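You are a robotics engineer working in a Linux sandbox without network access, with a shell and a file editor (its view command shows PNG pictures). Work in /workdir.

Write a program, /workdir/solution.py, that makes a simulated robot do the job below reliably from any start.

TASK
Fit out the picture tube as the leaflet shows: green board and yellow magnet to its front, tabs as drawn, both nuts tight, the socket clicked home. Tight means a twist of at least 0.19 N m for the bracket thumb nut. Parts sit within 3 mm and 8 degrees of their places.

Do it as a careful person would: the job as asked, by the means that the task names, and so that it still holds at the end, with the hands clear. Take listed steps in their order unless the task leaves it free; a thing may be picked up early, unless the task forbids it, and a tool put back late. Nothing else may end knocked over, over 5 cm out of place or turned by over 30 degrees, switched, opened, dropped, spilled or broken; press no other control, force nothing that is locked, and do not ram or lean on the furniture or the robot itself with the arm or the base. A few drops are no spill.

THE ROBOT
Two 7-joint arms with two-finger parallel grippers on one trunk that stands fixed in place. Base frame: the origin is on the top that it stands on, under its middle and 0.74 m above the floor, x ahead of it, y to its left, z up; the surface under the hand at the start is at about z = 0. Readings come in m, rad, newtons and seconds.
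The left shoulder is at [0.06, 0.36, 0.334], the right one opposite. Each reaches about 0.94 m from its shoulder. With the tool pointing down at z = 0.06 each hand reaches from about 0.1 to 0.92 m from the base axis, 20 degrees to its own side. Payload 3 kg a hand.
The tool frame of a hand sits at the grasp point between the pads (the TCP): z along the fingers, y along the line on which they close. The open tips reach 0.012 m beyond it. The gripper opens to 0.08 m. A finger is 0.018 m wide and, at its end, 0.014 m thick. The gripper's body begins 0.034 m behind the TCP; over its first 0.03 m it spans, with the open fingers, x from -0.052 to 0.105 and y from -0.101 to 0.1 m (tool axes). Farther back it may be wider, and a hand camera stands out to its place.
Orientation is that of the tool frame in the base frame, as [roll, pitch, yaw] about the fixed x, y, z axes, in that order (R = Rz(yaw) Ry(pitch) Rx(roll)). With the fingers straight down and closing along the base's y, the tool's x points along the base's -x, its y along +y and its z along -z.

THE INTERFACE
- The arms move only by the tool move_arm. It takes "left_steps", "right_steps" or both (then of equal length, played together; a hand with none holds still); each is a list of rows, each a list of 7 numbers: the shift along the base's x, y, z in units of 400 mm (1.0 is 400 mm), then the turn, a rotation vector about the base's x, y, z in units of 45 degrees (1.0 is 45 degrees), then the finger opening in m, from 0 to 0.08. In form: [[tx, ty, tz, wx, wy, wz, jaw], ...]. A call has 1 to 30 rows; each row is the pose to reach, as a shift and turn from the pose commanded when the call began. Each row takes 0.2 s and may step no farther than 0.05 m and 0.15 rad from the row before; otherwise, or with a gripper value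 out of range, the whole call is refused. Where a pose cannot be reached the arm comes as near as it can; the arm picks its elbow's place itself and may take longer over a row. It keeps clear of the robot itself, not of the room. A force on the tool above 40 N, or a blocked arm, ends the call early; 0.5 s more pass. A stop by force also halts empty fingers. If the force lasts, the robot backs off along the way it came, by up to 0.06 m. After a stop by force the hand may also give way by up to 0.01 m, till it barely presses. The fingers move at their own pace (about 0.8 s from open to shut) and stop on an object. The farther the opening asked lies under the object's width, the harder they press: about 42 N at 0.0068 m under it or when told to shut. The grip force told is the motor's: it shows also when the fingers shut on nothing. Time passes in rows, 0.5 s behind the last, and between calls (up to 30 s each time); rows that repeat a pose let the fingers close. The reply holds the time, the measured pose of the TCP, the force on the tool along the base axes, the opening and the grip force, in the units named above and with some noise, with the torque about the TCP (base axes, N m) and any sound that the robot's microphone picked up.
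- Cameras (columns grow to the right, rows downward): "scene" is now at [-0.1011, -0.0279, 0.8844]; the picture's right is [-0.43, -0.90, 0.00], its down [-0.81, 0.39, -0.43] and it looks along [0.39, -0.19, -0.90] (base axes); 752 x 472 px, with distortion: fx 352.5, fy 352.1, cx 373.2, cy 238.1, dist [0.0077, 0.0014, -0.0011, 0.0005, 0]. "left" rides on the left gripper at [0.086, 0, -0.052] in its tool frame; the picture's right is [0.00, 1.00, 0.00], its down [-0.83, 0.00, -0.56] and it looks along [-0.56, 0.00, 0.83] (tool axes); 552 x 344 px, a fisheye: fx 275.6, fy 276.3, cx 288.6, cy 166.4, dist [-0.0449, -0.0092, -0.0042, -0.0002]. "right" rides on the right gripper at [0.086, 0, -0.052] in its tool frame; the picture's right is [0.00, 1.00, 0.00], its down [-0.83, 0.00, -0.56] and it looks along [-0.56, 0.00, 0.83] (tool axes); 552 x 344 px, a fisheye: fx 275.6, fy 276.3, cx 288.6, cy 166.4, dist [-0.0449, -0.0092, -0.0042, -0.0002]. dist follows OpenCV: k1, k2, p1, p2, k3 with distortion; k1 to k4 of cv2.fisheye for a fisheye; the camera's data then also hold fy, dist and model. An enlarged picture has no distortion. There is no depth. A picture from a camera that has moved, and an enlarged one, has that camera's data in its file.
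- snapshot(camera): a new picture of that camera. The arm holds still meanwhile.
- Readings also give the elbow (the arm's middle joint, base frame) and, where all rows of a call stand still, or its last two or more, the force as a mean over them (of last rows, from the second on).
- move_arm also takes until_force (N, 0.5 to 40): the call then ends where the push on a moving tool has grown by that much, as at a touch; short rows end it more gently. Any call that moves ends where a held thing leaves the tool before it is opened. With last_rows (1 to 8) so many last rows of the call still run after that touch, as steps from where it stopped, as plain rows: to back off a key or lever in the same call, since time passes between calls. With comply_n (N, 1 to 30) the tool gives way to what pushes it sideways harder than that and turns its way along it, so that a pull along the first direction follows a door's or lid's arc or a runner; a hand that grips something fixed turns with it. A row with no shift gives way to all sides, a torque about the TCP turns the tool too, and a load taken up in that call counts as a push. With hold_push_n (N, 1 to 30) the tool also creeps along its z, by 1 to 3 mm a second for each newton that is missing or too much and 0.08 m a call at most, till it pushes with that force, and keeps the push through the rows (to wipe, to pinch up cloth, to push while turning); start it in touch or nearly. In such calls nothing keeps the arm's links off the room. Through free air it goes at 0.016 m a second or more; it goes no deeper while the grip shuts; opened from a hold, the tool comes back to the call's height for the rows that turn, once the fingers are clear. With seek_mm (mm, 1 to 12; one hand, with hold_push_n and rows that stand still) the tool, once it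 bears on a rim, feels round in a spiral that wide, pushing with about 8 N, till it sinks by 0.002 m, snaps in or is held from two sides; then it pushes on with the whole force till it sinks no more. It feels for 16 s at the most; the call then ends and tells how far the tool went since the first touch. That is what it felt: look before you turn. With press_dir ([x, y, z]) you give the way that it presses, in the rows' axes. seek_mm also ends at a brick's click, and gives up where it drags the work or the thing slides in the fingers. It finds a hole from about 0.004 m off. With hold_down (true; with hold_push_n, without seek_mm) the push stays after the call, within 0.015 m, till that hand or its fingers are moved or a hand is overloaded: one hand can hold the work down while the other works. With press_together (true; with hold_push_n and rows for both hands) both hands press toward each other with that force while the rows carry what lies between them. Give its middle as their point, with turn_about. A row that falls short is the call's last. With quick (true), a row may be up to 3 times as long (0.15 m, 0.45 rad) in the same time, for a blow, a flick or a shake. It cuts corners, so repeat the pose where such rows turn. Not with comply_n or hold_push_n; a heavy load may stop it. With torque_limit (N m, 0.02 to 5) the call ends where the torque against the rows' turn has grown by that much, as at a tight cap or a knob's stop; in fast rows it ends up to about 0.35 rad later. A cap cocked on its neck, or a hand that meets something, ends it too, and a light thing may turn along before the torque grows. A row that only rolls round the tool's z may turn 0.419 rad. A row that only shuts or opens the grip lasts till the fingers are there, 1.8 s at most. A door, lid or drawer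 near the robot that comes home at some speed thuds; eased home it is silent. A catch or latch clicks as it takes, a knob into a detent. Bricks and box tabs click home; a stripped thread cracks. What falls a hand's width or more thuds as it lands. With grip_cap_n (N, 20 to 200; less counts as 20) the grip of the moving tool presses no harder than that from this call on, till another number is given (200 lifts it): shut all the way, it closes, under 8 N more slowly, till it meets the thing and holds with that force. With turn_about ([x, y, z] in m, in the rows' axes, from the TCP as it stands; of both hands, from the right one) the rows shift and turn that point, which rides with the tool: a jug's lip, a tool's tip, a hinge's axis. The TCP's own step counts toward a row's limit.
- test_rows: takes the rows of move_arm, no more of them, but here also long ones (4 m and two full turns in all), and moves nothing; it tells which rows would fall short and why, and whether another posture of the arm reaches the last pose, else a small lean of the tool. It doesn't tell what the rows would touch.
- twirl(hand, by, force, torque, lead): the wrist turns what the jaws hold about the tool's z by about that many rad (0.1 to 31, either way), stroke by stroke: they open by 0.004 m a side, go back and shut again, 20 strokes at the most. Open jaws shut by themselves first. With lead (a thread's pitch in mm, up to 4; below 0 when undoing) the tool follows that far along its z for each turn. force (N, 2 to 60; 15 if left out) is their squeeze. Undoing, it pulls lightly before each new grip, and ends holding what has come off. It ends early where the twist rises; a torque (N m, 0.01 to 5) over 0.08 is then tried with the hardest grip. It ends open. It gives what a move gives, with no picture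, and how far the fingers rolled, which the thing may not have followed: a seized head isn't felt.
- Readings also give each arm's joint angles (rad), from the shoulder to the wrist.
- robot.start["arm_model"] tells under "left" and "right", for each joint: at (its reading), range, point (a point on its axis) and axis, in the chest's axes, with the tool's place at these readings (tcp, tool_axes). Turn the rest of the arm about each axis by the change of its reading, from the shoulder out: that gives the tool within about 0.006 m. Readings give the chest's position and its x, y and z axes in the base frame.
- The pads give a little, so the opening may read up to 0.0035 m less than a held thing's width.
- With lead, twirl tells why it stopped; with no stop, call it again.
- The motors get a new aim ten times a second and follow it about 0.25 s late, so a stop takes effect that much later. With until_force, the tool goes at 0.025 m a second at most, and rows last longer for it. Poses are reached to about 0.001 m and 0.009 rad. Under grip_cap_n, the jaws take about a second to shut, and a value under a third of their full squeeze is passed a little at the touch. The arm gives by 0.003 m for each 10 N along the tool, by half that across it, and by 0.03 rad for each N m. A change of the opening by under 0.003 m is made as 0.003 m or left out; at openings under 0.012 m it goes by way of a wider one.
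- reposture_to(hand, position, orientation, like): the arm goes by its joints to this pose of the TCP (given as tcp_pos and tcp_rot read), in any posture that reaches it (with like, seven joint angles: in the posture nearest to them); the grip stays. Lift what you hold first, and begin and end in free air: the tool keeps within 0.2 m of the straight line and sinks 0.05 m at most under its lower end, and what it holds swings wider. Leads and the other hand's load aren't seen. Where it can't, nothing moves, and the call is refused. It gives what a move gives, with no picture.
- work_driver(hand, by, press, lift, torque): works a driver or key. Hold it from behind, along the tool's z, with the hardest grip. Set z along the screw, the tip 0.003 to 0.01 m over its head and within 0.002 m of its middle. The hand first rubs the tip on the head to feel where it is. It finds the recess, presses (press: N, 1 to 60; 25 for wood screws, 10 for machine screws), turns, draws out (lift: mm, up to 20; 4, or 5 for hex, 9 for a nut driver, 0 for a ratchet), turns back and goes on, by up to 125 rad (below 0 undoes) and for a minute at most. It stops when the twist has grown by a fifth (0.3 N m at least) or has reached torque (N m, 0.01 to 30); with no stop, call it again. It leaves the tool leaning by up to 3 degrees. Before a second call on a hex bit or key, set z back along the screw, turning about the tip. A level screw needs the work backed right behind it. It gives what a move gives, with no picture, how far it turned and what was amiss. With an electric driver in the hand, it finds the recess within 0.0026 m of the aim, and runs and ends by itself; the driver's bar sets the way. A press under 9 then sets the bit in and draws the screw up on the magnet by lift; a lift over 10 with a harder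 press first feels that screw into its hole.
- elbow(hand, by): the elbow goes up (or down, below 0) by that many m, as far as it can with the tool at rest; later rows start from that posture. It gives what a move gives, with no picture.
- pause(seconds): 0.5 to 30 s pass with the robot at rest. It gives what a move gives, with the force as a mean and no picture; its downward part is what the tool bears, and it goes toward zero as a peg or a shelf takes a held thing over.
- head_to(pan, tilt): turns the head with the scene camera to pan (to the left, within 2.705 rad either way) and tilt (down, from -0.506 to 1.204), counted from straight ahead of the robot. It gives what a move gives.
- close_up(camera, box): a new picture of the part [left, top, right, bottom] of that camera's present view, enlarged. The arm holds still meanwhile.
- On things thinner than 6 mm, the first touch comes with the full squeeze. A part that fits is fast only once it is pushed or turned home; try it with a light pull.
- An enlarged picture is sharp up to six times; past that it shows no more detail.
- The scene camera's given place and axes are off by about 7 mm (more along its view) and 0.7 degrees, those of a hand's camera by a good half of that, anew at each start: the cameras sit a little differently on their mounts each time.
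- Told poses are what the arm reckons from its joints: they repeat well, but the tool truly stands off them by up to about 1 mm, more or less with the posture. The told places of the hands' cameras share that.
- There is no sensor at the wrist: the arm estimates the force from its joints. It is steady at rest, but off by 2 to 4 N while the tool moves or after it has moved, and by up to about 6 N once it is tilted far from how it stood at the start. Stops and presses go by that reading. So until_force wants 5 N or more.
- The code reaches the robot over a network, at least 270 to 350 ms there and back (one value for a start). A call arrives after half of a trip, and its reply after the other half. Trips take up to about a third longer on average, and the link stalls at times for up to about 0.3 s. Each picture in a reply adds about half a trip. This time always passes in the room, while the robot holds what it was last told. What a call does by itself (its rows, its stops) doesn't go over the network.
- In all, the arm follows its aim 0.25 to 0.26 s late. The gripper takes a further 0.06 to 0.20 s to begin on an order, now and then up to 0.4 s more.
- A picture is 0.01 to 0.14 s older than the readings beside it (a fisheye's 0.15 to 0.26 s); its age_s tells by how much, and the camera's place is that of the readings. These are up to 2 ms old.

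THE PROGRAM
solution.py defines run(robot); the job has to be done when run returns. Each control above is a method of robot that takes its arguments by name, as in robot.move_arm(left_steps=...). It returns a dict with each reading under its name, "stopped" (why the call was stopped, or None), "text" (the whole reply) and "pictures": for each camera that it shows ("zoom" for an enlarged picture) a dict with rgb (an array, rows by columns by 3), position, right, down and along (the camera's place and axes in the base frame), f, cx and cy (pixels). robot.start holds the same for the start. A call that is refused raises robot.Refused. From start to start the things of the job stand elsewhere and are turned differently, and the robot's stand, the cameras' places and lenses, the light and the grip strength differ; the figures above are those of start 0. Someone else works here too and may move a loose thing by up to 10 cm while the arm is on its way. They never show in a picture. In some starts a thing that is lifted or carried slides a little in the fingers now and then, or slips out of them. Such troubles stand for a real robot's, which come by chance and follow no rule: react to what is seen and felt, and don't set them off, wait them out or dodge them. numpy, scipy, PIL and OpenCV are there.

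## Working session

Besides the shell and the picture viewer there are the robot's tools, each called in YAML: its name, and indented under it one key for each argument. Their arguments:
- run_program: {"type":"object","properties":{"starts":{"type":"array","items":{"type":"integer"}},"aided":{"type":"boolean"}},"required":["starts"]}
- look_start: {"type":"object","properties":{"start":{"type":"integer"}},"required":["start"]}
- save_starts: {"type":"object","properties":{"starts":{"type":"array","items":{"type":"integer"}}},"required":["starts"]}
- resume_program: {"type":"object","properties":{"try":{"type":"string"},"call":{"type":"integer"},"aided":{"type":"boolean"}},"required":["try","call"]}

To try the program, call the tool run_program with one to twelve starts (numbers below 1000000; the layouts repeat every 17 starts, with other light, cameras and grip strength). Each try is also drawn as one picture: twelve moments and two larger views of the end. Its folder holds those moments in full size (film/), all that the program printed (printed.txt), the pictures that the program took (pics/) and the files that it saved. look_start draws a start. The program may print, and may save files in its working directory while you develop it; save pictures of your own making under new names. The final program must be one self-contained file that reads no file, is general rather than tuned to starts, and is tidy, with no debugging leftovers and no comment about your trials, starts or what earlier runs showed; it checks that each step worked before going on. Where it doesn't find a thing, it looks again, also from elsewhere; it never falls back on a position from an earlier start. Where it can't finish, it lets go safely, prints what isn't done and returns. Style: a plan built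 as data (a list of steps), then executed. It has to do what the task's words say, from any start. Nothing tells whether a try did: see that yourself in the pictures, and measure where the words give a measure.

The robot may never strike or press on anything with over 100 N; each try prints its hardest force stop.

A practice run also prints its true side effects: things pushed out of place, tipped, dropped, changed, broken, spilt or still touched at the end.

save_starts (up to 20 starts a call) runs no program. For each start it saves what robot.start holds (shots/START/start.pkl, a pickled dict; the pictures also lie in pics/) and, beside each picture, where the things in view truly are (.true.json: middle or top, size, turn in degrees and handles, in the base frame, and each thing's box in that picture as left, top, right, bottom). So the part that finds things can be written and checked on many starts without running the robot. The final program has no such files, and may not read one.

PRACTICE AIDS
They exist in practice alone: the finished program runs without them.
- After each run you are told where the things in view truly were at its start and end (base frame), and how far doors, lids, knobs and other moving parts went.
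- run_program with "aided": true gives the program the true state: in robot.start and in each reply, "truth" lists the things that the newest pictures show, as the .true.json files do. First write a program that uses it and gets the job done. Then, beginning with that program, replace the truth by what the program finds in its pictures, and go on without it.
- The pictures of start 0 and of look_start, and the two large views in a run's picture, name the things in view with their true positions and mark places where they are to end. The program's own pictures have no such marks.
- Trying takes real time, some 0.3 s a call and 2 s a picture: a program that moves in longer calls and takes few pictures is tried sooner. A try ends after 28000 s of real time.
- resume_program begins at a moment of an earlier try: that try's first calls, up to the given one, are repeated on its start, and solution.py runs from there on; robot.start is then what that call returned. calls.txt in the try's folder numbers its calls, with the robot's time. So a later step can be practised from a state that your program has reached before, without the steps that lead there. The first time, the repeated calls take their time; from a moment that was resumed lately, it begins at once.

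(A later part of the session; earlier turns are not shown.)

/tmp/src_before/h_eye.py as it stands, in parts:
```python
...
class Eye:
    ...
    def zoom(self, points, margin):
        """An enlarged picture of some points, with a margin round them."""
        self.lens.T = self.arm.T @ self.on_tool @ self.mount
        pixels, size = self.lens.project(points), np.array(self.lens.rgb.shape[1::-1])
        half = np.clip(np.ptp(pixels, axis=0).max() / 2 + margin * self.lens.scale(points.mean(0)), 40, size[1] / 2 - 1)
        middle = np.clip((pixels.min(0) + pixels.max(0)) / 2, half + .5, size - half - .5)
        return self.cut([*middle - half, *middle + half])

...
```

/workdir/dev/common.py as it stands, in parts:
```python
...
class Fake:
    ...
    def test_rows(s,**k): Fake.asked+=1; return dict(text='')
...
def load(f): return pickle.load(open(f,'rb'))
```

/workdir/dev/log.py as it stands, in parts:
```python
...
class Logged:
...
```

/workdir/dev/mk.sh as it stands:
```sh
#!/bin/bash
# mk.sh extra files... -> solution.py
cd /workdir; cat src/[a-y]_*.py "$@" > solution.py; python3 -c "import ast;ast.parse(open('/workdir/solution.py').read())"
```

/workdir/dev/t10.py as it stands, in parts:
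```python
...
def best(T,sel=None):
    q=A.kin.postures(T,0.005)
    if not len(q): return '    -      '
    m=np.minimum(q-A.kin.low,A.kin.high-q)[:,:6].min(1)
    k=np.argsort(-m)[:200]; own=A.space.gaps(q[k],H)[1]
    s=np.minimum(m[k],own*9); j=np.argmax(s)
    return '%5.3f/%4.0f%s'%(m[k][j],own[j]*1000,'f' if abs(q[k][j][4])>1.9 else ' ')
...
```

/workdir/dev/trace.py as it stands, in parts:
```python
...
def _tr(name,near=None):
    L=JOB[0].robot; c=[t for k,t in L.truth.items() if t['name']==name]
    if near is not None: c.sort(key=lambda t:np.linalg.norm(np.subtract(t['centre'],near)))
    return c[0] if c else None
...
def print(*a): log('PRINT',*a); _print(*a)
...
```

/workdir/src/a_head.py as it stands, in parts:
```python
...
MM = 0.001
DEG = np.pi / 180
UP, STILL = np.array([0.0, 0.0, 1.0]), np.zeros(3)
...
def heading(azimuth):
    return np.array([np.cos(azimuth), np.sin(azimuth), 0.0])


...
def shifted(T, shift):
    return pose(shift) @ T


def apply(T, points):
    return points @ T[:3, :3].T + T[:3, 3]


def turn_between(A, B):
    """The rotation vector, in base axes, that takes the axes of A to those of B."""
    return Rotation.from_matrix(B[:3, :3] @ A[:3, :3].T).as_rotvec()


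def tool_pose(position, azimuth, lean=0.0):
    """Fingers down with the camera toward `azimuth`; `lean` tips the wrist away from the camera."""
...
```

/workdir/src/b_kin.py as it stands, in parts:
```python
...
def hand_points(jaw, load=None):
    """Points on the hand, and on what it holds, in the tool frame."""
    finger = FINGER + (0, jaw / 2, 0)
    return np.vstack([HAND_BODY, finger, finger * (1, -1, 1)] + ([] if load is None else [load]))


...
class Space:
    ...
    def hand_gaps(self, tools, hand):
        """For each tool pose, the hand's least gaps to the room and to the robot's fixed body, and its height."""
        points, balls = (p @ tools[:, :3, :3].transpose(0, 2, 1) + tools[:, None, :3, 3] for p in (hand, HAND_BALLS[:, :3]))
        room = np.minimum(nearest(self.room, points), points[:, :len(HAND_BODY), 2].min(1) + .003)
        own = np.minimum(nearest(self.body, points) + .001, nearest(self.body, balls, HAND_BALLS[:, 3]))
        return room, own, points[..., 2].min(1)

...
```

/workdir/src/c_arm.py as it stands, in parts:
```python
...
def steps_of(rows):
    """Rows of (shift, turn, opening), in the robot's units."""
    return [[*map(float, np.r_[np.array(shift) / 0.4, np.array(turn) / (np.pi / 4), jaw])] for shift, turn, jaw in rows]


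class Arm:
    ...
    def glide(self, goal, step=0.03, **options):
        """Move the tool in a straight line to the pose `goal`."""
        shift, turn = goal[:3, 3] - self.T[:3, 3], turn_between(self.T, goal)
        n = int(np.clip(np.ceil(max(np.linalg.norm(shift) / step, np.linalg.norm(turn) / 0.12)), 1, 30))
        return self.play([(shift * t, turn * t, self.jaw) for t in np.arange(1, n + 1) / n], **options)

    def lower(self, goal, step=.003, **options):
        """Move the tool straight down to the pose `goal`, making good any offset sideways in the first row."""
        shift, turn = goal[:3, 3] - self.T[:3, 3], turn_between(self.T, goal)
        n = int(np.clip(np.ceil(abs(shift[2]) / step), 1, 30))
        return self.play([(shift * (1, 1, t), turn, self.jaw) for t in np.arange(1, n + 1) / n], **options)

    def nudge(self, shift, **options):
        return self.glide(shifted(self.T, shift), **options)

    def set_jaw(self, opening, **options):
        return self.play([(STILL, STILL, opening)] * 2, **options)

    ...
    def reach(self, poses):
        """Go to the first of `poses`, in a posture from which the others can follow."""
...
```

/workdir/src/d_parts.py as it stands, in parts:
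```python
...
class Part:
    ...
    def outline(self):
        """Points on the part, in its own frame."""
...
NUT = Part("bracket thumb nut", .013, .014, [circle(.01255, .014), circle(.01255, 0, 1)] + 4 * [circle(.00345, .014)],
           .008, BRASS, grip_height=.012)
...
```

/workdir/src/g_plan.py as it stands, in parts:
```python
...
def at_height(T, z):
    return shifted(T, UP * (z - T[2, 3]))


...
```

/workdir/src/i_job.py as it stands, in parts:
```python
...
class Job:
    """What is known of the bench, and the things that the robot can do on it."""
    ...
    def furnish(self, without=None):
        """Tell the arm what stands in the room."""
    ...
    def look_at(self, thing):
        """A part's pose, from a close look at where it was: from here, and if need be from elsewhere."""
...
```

resume_program:
  try: "048_start25"
  call: 155
  aided: true

```text
start 25: the program ran to its end; ended at 333 s after 51 calls; force stops 0; side effects: none; picture: runs/059_start25/film.png
truly, at the start (base frame, m): rubber cushion ring middle [0.338, -0.161, 0.004], turned -13.0 degrees; deflection yoke middle [0.072, -0.215, 0.016], turned -34.0 degrees; yoke bracket middle [0.312, -0.474, 0.017], turned -1.0 degrees; red centring ring middle [0.228, -0.206, 0.004], turned -96.0 degrees; blue centring ring middle [0.421, -0.283, 0.004], turned 166.0 degrees; focus magnet middle [0.098, -0.059, 0.007], turned -147.0 degrees; ion trap middle [0.253, -0.066, 0.005], turned -100.0 degrees; bracket thumb nut middle [0.153, -0.421, 0.007], turned 22.0 degrees; bracket thumb nut middle [0.19, -0.543, 0.007], turned -175.0 degrees; neck socket middle [0.427, -0.525, 0.009], turned -84.0 degrees; picture tube leaflet middle [0.584, -0.304, 0.133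], turned -96.0 degrees; tall glass tube middle [0.229, -0.648, 0.053], turned -90.0 degrees; bracket rest middle [0.312, -0.474, 0.007], turned -91.0 degrees; black metal tube middle [0.229, -0.698, 0.036], turned -90.0 degrees; picture tube middle [0.257, -0.35, 0.086], turned -90.0 degrees; detent star middle [0.32, 0.06, 0.006], turned -90.0 degrees
truly, at the end (base frame, m): rubber cushion ring middle [0.257, -0.35, 0.072], turned -65.0 degrees; deflection yoke middle [0.256, -0.35, 0.092], turned -91.0 degrees; yoke bracket middle [0.257, -0.35, 0.111], turned 90.0 degrees; red centring ring middle [0.228, -0.206, 0.004], turned -96.0 degrees; blue centring ring middle [0.421, -0.283, 0.004], turned 166.0 degrees; focus magnet middle [0.098, -0.059, 0.007], turned -147.0 degrees; ion trap middle [0.253, -0.066, 0.005], turned -100.0 degrees; bracket thumb nut middle [0.153, -0.421, 0.007], turned 22.0 degrees; bracket thumb nut middle [0.257, -0.416, 0.126], turned 94.0 degrees; neck socket middle [0.427, -0.525, 0.009], turned -84.0 degrees; picture tube middle [0.257, -0.35, 0.086], turned -90.0 degrees; bracket rest middle [0.312, -0.474, 0.007], turned -91.0 degrees; tube shield middle [0.125, -0.648, 0.043], turned -90.0 degrees; miniature tube middle [0.073, -0.648, 0.035], turned -90.0 degrees; left tube block middle [0.125, -0.673, 0.008], turned -90.0 degrees; fluted knob middle [0.021, -0.648, 0.025], turned -90.0 degrees
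[ 0.1587 -0.4469  0.0793] [-2.473 -1.236  1.834  2.847  1.161  1.937 -0.66 ]
86 50   8/9    8/9    9/9    9/9   10/3   10/0   11/-0
86 54  10/7   11/7   11/7   12/7  X12/3  X13/-1 X13/-1
86 57 X12/7  X12/7  X13/7  X13/7  X14/3  X14/2  X15/2 
90 50  12/7  X14/7  X15/6  X15/6  X15/2   16/-3  16/-3
90 54 X17/7  X17/7  X17/7  X17/7  X18/2   18/-2  19/-2
90 57 X18/7  X18/7  X19/7  X19/7  X19/3  X20/2  m20/1 
94 50 X12/0  X14/-0  17/-1  19/-1 X21/-1  21/-4  21/-4
94 54 X18/3  X20/3  X22/2  X23/2  m23/2   23/-2  24/-2
94 57 X20/6  X24/5  X24/5  X24/4  X25/3  m25/1  m25/1 
98 50  13/-7  15/-7  17/-8  19/-9  21/-8  23/-9  25/-8
98 54  19/-3  20/-4  22/-5  24/-5  26/-5  28/-5  29/-6
98 57 X23/-1  25/-2  27/-3  29/-3  29/-3  29/-3  29/-3
102 50  13/-11  15/-14  17/-15  19/-15  21/-15  23/-14  25/-15
102 54  19/-10  21/-11  23/-12  25/-12  27/-13  29/-11  30/-12
102 57  24/-8  26/-8  28/-10  29/-10  30/-10  30/-11  30/-10
106 50  14/-13  15/-14  17/-16  19/-19  21/-16  22/-14  24/-16
106 54  20/-12  22/-14  23/-17  25/-18  27/-15  29/-14  30/-17
106 57  26/-12  27/-15  28/-16  30/-17  32/-14  32/-15  32/-16
```

```bash
cd /workdir; cat > dev/x2.py <<'E'

def run(robot):
    R=Logged(robot); J=Job(R); A=J.arm; th=[t for t in J.things if t.part is NUT][0]; J.furnish(); A.set_jaw(.08)
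    def ask(T,jaw):
        t=R.test_rows(right_steps=steps_of([((T-A.T)[:3,3],turn_between(A.T,T),jaw)]))['text']; return 'X' if 'no clear' in t else 'm' if 'would meet' in t else '.' if 'every row' in t else 'o'
    def top(side,lean,d,e,sg=-1):
        T=tool_pose((0,0,0),side*DEG,lean*DEG)
        tip=np.array([(a,sg*.054,.012) for a in (-.009,.009)])@T[:3,:3].T; low=tip[tip[:,2].argmin()]
        return shifted(T,th.T[:3,3]+UP*NUT.height+sg*T[:3,1]*d*MM+heading(side*DEG)*e*MM-low)
    def tr(): 
        J.eye.zoom(apply(th.T,NUT.outline()),.02); t=_tr('bracket thumb nut',th.T[:3,3]); print('nut',t['centre'],t['tilt'],'tcp',A.T[:3,3],A.force,A.stopped and A.stopped[:40])
    T=top(345,-30,0,2); A.reach([shifted(T,UP*h) for h in (.04,.02)])
    th.T=at_height(J.look_at(th),0); J.furnish(without=th); best=[]
    for s in (338,342,346,350,354):
        for l in (-24,-27,-30):
            out=[]
            for e in (0,2,4,6):
                T=top(s,l,7,e); r,o,_=A.space.hand_gaps(T[None],hand_points(.08)); a=ask(T,.08) if r[0]>0 and o[0]>.018 else ' '; out.append('%s%2.0f/%-2.0f'%(a,o[0]*1000,r[0]*1000))
                if a=='.': best.append((r[0]*1000-e*.7,s,l,e))
            print(s,l,*out)
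    _,s,l,e=max(best); T=top(s,l,7,e); print(s,l,e,T[:3,3])
    A.glide(shifted(T,UP*.008)); A.lower(shifted(T,-UP*.004),step=MM,until_force=12); tr()
    A.nudge(-UP*.002); tr()
    for k in range(3): A.nudge(A.T[:3,1]*.01,step=.004); tr()
    A.nudge(UP*.03); tr()
E
dev/mk.sh dev/log.py dev/trace.py dev/res.py dev/x2.py
```

```text
(no output)
```

resume_program:
  try: "048_start25"
  call: 155
  aided: true

```text
start 25: the program ran to its end; ended at 344 s after 59 calls; force stops 0; side effects: none; picture: runs/060_start25/film.png
truly, at the start (base frame, m): rubber cushion ring middle [0.338, -0.161, 0.004], turned -13.0 degrees; deflection yoke middle [0.072, -0.215, 0.016], turned -34.0 degrees; yoke bracket middle [0.312, -0.474, 0.017], turned -1.0 degrees; red centring ring middle [0.228, -0.206, 0.004], turned -96.0 degrees; blue centring ring middle [0.421, -0.283, 0.004], turned 166.0 degrees; focus magnet middle [0.098, -0.059, 0.007], turned -147.0 degrees; ion trap middle [0.253, -0.066, 0.005], turned -100.0 degrees; bracket thumb nut middle [0.153, -0.421, 0.007], turned 22.0 degrees; bracket thumb nut middle [0.19, -0.543, 0.007], turned -175.0 degrees; neck socket middle [0.427, -0.525, 0.009], turned -84.0 degrees; picture tube leaflet middle [0.584, -0.304, 0.133], turned -96.0 degrees; tall glass tube middle [0.229, -0.648, 0.053], turned -90.0 degrees; bracket rest middle [0.312, -0.474, 0.007], turned -91.0 degrees; black metal tube middle [0.229, -0.698, 0.036], turned -90.0 degrees; picture tube middle [0.257, -0.35, 0.086], turned -90.0 degrees; detent star middle [0.32, 0.06, 0.006], turned -90.0 degrees
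truly, at the end (base frame, m): deflection yoke middle [0.256, -0.35, 0.092], turned -91.0 degrees; yoke bracket middle [0.257, -0.35, 0.111], turned 90.0 degrees; red centring ring middle [0.228, -0.206, 0.004], turned -96.0 degrees; blue centring ring middle [0.421, -0.283, 0.004], turned 166.0 degrees; focus magnet middle [0.098, -0.059, 0.007], turned -147.0 degrees; ion trap middle [0.253, -0.066, 0.005], turned -100.0 degrees; bracket thumb nut middle [0.153, -0.421, 0.007], turned 22.0 degrees; neck socket middle [0.427, -0.525, 0.009], turned -84.0 degrees; tube shield middle [0.125, -0.648, 0.043], turned -90.0 degrees; miniature tube middle [0.073, -0.648, 0.035], turned -90.0 degrees; left tube block middle [0.125, -0.673, 0.008], turned -90.0 degrees; fluted knob middle [0.021, -0.648, 0.025], turned -90.0 degrees; bracket rest middle [0.312, -0.474, 0.007], turned -91.0 degrees; picture tube middle [0.257, -0.35, 0.086], turned -90.0 degrees; miniature tube middle [0.125, -0.698, 0.035], turned -90.0 degrees; tube shield middle [0.073, -0.698, 0.043], turned -90.0 degrees
338 -24 X21/8  .23/7  .25/6  .26/4 
338 -27 m24/4  .26/4  .28/3  .29/1 
338 -30  27/-1  29/-1  30/-1  32/-2
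342 -24 m23/8  m25/8  .27/8  .28/6 
342 -27 m26/4  m28/4  .29/4  .31/3 
342 -30  29/-1  30/-1  32/-1  34/-1
346 -24 m23/8  m25/8  .27/8  .29/8 
346 -27 m26/4  m28/4  .30/4  .32/4 
346 -30  29/-1  31/-1  33/-1  35/-1
350 -24 X21/9  X23/8  .25/8  .27/8 
350 -27 m24/4  m26/4  .28/4  .30/4 
350 -30  27/-1  29/-1  31/-1  33/-1
354 -24 X18/11 X20/9  X22/8  .24/8 
354 -27 X21/4  X23/4  .25/4  .27/4 
354 -30  24/-1  26/-1  28/-1  30/-1
338 -24 2 [ 0.1335 -0.4651  0.0286]
nut [0.153, -0.421, 0.007] 0 tcp [ 0.1367 -0.4698  0.0523] [1.5 1.  2.8] None
nut [0.153, -0.421, 0.007] 0 tcp [ 0.1369 -0.47    0.0507] [0.6 1.  2.4] None
nut [0.153, -0.421, 0.007] 0 tcp [ 0.1331 -0.4794  0.0506] [ 2.7  3.9 -0.4] None
nut [0.153, -0.421, 0.007] 0 tcp [ 0.1301 -0.4886  0.0506] [2.2 1.6 1.1] None
nut [0.153, -0.421, 0.007] 0 tcp [ 0.1272 -0.4981  0.0505] [ 2.1  3.4 -1. ] None
nut [0.153, -0.421, 0.007] 0 tcp [ 0.1261 -0.4978  0.0813] [0.6 0.6 0.1] None
```

```bash
cd /workdir; grep "repost\|move_a" runs/060_start25/log.txt | cut -c1-330 | sed -n 2,9p; cat dev/p1.py dev/p2.py | head -80; python3 -c "
import pickle; r=pickle.load(open('/workdir/dev/probe_rows.pkl','rb')); print(len(r), r[0].keys())"
```

```text
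   #2 repost t=314 (5.1) p=[0.3895, -0.5443, 0.1991] w=0.0799 g=0 F=[1.8, 0.6, 1.7] Tz=-0.03 q=[-0.94, -0.39, 0.49, 2.9, 1.52, 0.46, -0.07] 
   #3 repost t=316 (2.4) p=[0.1445, -0.5365, 0.116] w=0.0799 g=0 F=[2.7, 1.7, 1.1] Tz=0.04 q=[-0.93, 0.04, 0.3, 2.85, 2.55, -0.44, 0.11] 
   #4 repost t=318 (1.7) p=[0.1389, -0.4754, 0.0688] w=0.0799 g=0 F=[0.2, -0.4, 2.8] Tz=-0.2 q=[-0.62, 0.43, 0.06, 2.69, 2.81, -0.55, 0.03] 
   #46 move_a t=333 (2.2) p=[0.1366, -0.4698, 0.0522] w=0.0799 g=0 F=[1.5, 0.9, 2.7] Tz=0.0  right hand out of reach, approached as far as the arm can: row 2 (row 2: the arm would meet the robot's body; 
   #47 move_a t=334 (2.6) p=[0.1367, -0.4698, 0.0523] w=0.0799 g=0 F=[1.5, 1.0, 2.8] Tz=0.01  right hand out of reach, approached as far as the arm can: row 1 (row 1: the arm would meet the robot's body; 
   #49 move_a t=336 (1.8) p=[0.1369, -0.47, 0.0507] w=0.0799 g=0 F=[0.6, 1.0, 2.4] Tz=0.02 
   #51 move_a t=338 (2.6) p=[0.1331, -0.4794, 0.0506] w=0.0799 g=0 F=[2.7, 3.9, -0.4] Tz=0.11 
   #53 move_a t=340 (2.7) p=[0.1301, -0.4886, 0.0506] w=0.0799 g=0 F=[2.2, 1.6, 1.1] Tz=0.01 
exec(open('/workdir/dev/common.py').read())
import re,collections
P=[p for f in glob.glob('/workdir/runs/047_start*/probe.pkl') for p in load(f)]
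C=collections.Counter(re.sub(r'[0-9.]+','N',t)[:260] for p in P for r,t in p['texts'])
if __name__=='__main__':
    for t,n in C.most_common(12): print(n,t)
    d=np.array([p['hi']-p['r0'] for p in P])*1000; print(np.histogram(d,np.arange(-24,10,2)))
exec(open('/workdir/dev/p1.py').read().split("if __name__")[0])
arm=Arm(Fake(0)); foot=np.r_[arm.kin.shoulder[:2],0]; S=arm.space; hand=hand_points(.08)
box=np.concatenate([[k]*len(box_points(*b,st)) for k,(b,st) in enumerate(zip(HAND_BOXES,(.0125,.035,.016,.016,.02)))]+[[5]*(2*len(FINGER))])
rows=[]
for p in P:
    r=(p['lo']+p['hi'])/2; T=tool_pose(foot+heading(p['th'])*r+UP*p['z'],p['th']+p['side']*DEG,p['lean']*DEG)
    T2=shifted(T,-heading(p['th'])*.003); q=arm.kin.postures(T2)
    if not len(q): continue
    ro,ow=S.arm_gaps(q); sc=np.minimum((ow-SELF_GAP)*11,arm.kin.margin(q)).max()
    pts=apply(T,hand); D=np.array([o.distance(pts) for o in S.body]); b,i=np.unravel_index(D.argmin(),D.shape)
    rel=pts[i]-foot; p.update(T=T,sc=sc,box=box[i],body=b,gap=D.min(),pt=hand[i],rel=rel,sat=p['hi']-p['r0']>.0075 or p['lo']-p['r0']<-.0235); rows.append(p)
pickle.dump(rows,open('/workdir/dev/probe_rows.pkl','wb'))
good=[p for p in rows if p['sc']>.08]; print(len(rows),len(good))
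for bx in range(6):
    for p in sorted([p for p in good if p['box']==bx],key=lambda p:p['rel'][2])[::(2 if bx in (0,2) else 1)]:
        print(bx,p['body'],'gap %.0f%s'%(p['gap']*1000,'*'*int(p['sat'])),'az %.0f z %.0f'%(azimuth_of(p['rel'])/DEG,p['rel'][2]*1000),'pt',(p['pt']*1000).round().astype(int),'side %.0f lean %.0f'%(p['side'],p['lean']))
267 dict_keys(['th', 'side', 'lean', 'z', 'r0', 'lo', 'hi', 'texts', 'T', 'sc', 'box', 'body', 'gap', 'pt', 'rel', 'sat'])
```

```bash
cd /workdir; python3 - <<'E'
p='dev/x2.py'; s=open(p).read()
a=s.index("    for s in (338"); b=s.index("    A.nudge(-UP*.002)")
s=s[:a]+'''    T=top(344,-24,7,4)
    A.glide(shifted(T,UP*.04+T[:3,1]*.015)); A.glide(shifted(T,UP*.005+T[:3,1]*.015)); A.glide(shifted(T,UP*.005)); tr(); print(T[:3,3]); A.lower(shifted(T,-UP*.004),step=MM,until_force=12); tr()
'''+s[b:]
open(p,'w').write(s)
E
dev/mk.sh dev/log.py dev/trace.py dev/res.py dev/x2.py
```

```text
(no output)
```

resume_program:
  try: "048_start25"
  call: 155
  aided: true

```text
start 25: the program ran to its end; ended at 335 s after 22 calls; force stops 0; side effects: none; picture: runs/061_start25/film.png
truly, at the start (base frame, m): rubber cushion ring middle [0.338, -0.161, 0.004], turned -13.0 degrees; deflection yoke middle [0.072, -0.215, 0.016], turned -34.0 degrees; yoke bracket middle [0.312, -0.474, 0.017], turned -1.0 degrees; red centring ring middle [0.228, -0.206, 0.004], turned -96.0 degrees; blue centring ring middle [0.421, -0.283, 0.004], turned 166.0 degrees; focus magnet middle [0.098, -0.059, 0.007], turned -147.0 degrees; ion trap middle [0.253, -0.066, 0.005], turned -100.0 degrees; bracket thumb nut middle [0.153, -0.421, 0.007], turned 22.0 degrees; bracket thumb nut middle [0.19, -0.543, 0.007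], turned -175.0 degrees; neck socket middle [0.427, -0.525, 0.009], turned -84.0 degrees; picture tube leaflet middle [0.584, -0.304, 0.133], turned -96.0 degrees; tall glass tube middle [0.229, -0.648, 0.053], turned -90.0 degrees; bracket rest middle [0.312, -0.474, 0.007], turned -91.0 degrees; black metal tube middle [0.229, -0.698, 0.036], turned -90.0 degrees; picture tube middle [0.257, -0.35, 0.086], turned -90.0 degrees; detent star middle [0.32, 0.06, 0.006], turned -90.0 degrees
truly, at the end (base frame, m): deflection yoke middle [0.256, -0.35, 0.092], turned -91.0 degrees; yoke bracket middle [0.257, -0.35, 0.111], turned 90.0 degrees; red centring ring middle [0.228, -0.206, 0.004], turned -96.0 degrees; blue centring ring middle [0.421, -0.283, 0.004], turned 166.0 degrees; focus magnet middle [0.098, -0.059, 0.007], turned -147.0 degrees; ion trap middle [0.253, -0.066, 0.005], turned -100.0 degrees; bracket thumb nut middle [0.145, -0.448, 0.007], turned 21.0 degrees; neck socket middle [0.427, -0.525, 0.009], turned -84.0 degrees; tube shield middle [0.125, -0.648, 0.043], turned -90.0 degrees; miniature tube middle [0.073, -0.648, 0.035], turned -90.0 degrees; left tube block middle [0.125, -0.673, 0.008], turned -90.0 degrees; bracket rest middle [0.312, -0.474, 0.007], turned -91.0 degrees; fluted knob middle [0.021, -0.648, 0.025], turned -90.0 degrees; picture tube middle [0.257, -0.35, 0.086], turned -90.0 degrees; miniature tube middle [0.125, -0.698, 0.035], turned -90.0 degrees; red metal tube middle [0.177, -0.698, 0.036], turned -90.0 degrees
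nut [0.153, -0.421, 0.007] 0 tcp [ 0.1398 -0.4681  0.0339] [ 0.2 -0.1  0.4] None
[ 0.14   -0.4675  0.0286]
nut [0.153, -0.421, 0.007] 0 tcp [ 0.1401 -0.467   0.0282] [ 0.   1.4 10.8] None
nut [0.153, -0.421, 0.007] 0 tcp [ 0.1401 -0.4671  0.0278] [-0.2  1.5 16.6] None
nut [0.151, -0.43, 0.007] 0 tcp [ 0.1385 -0.4755  0.0279] [ 2.7  6.2 16.5] None
nut [0.148, -0.439, 0.007] 1 tcp [ 0.1353 -0.4847  0.0277] [ 4.8  9.5 17.5] None
nut [0.145, -0.448, 0.007] 1 tcp [ 0.1328 -0.4939  0.0277] [ 5.   9.2 18.2] None
nut [0.145, -0.448, 0.007] 0 tcp [ 0.1321 -0.4959  0.0523] [ 1.6  2.1 -2. ] None
```

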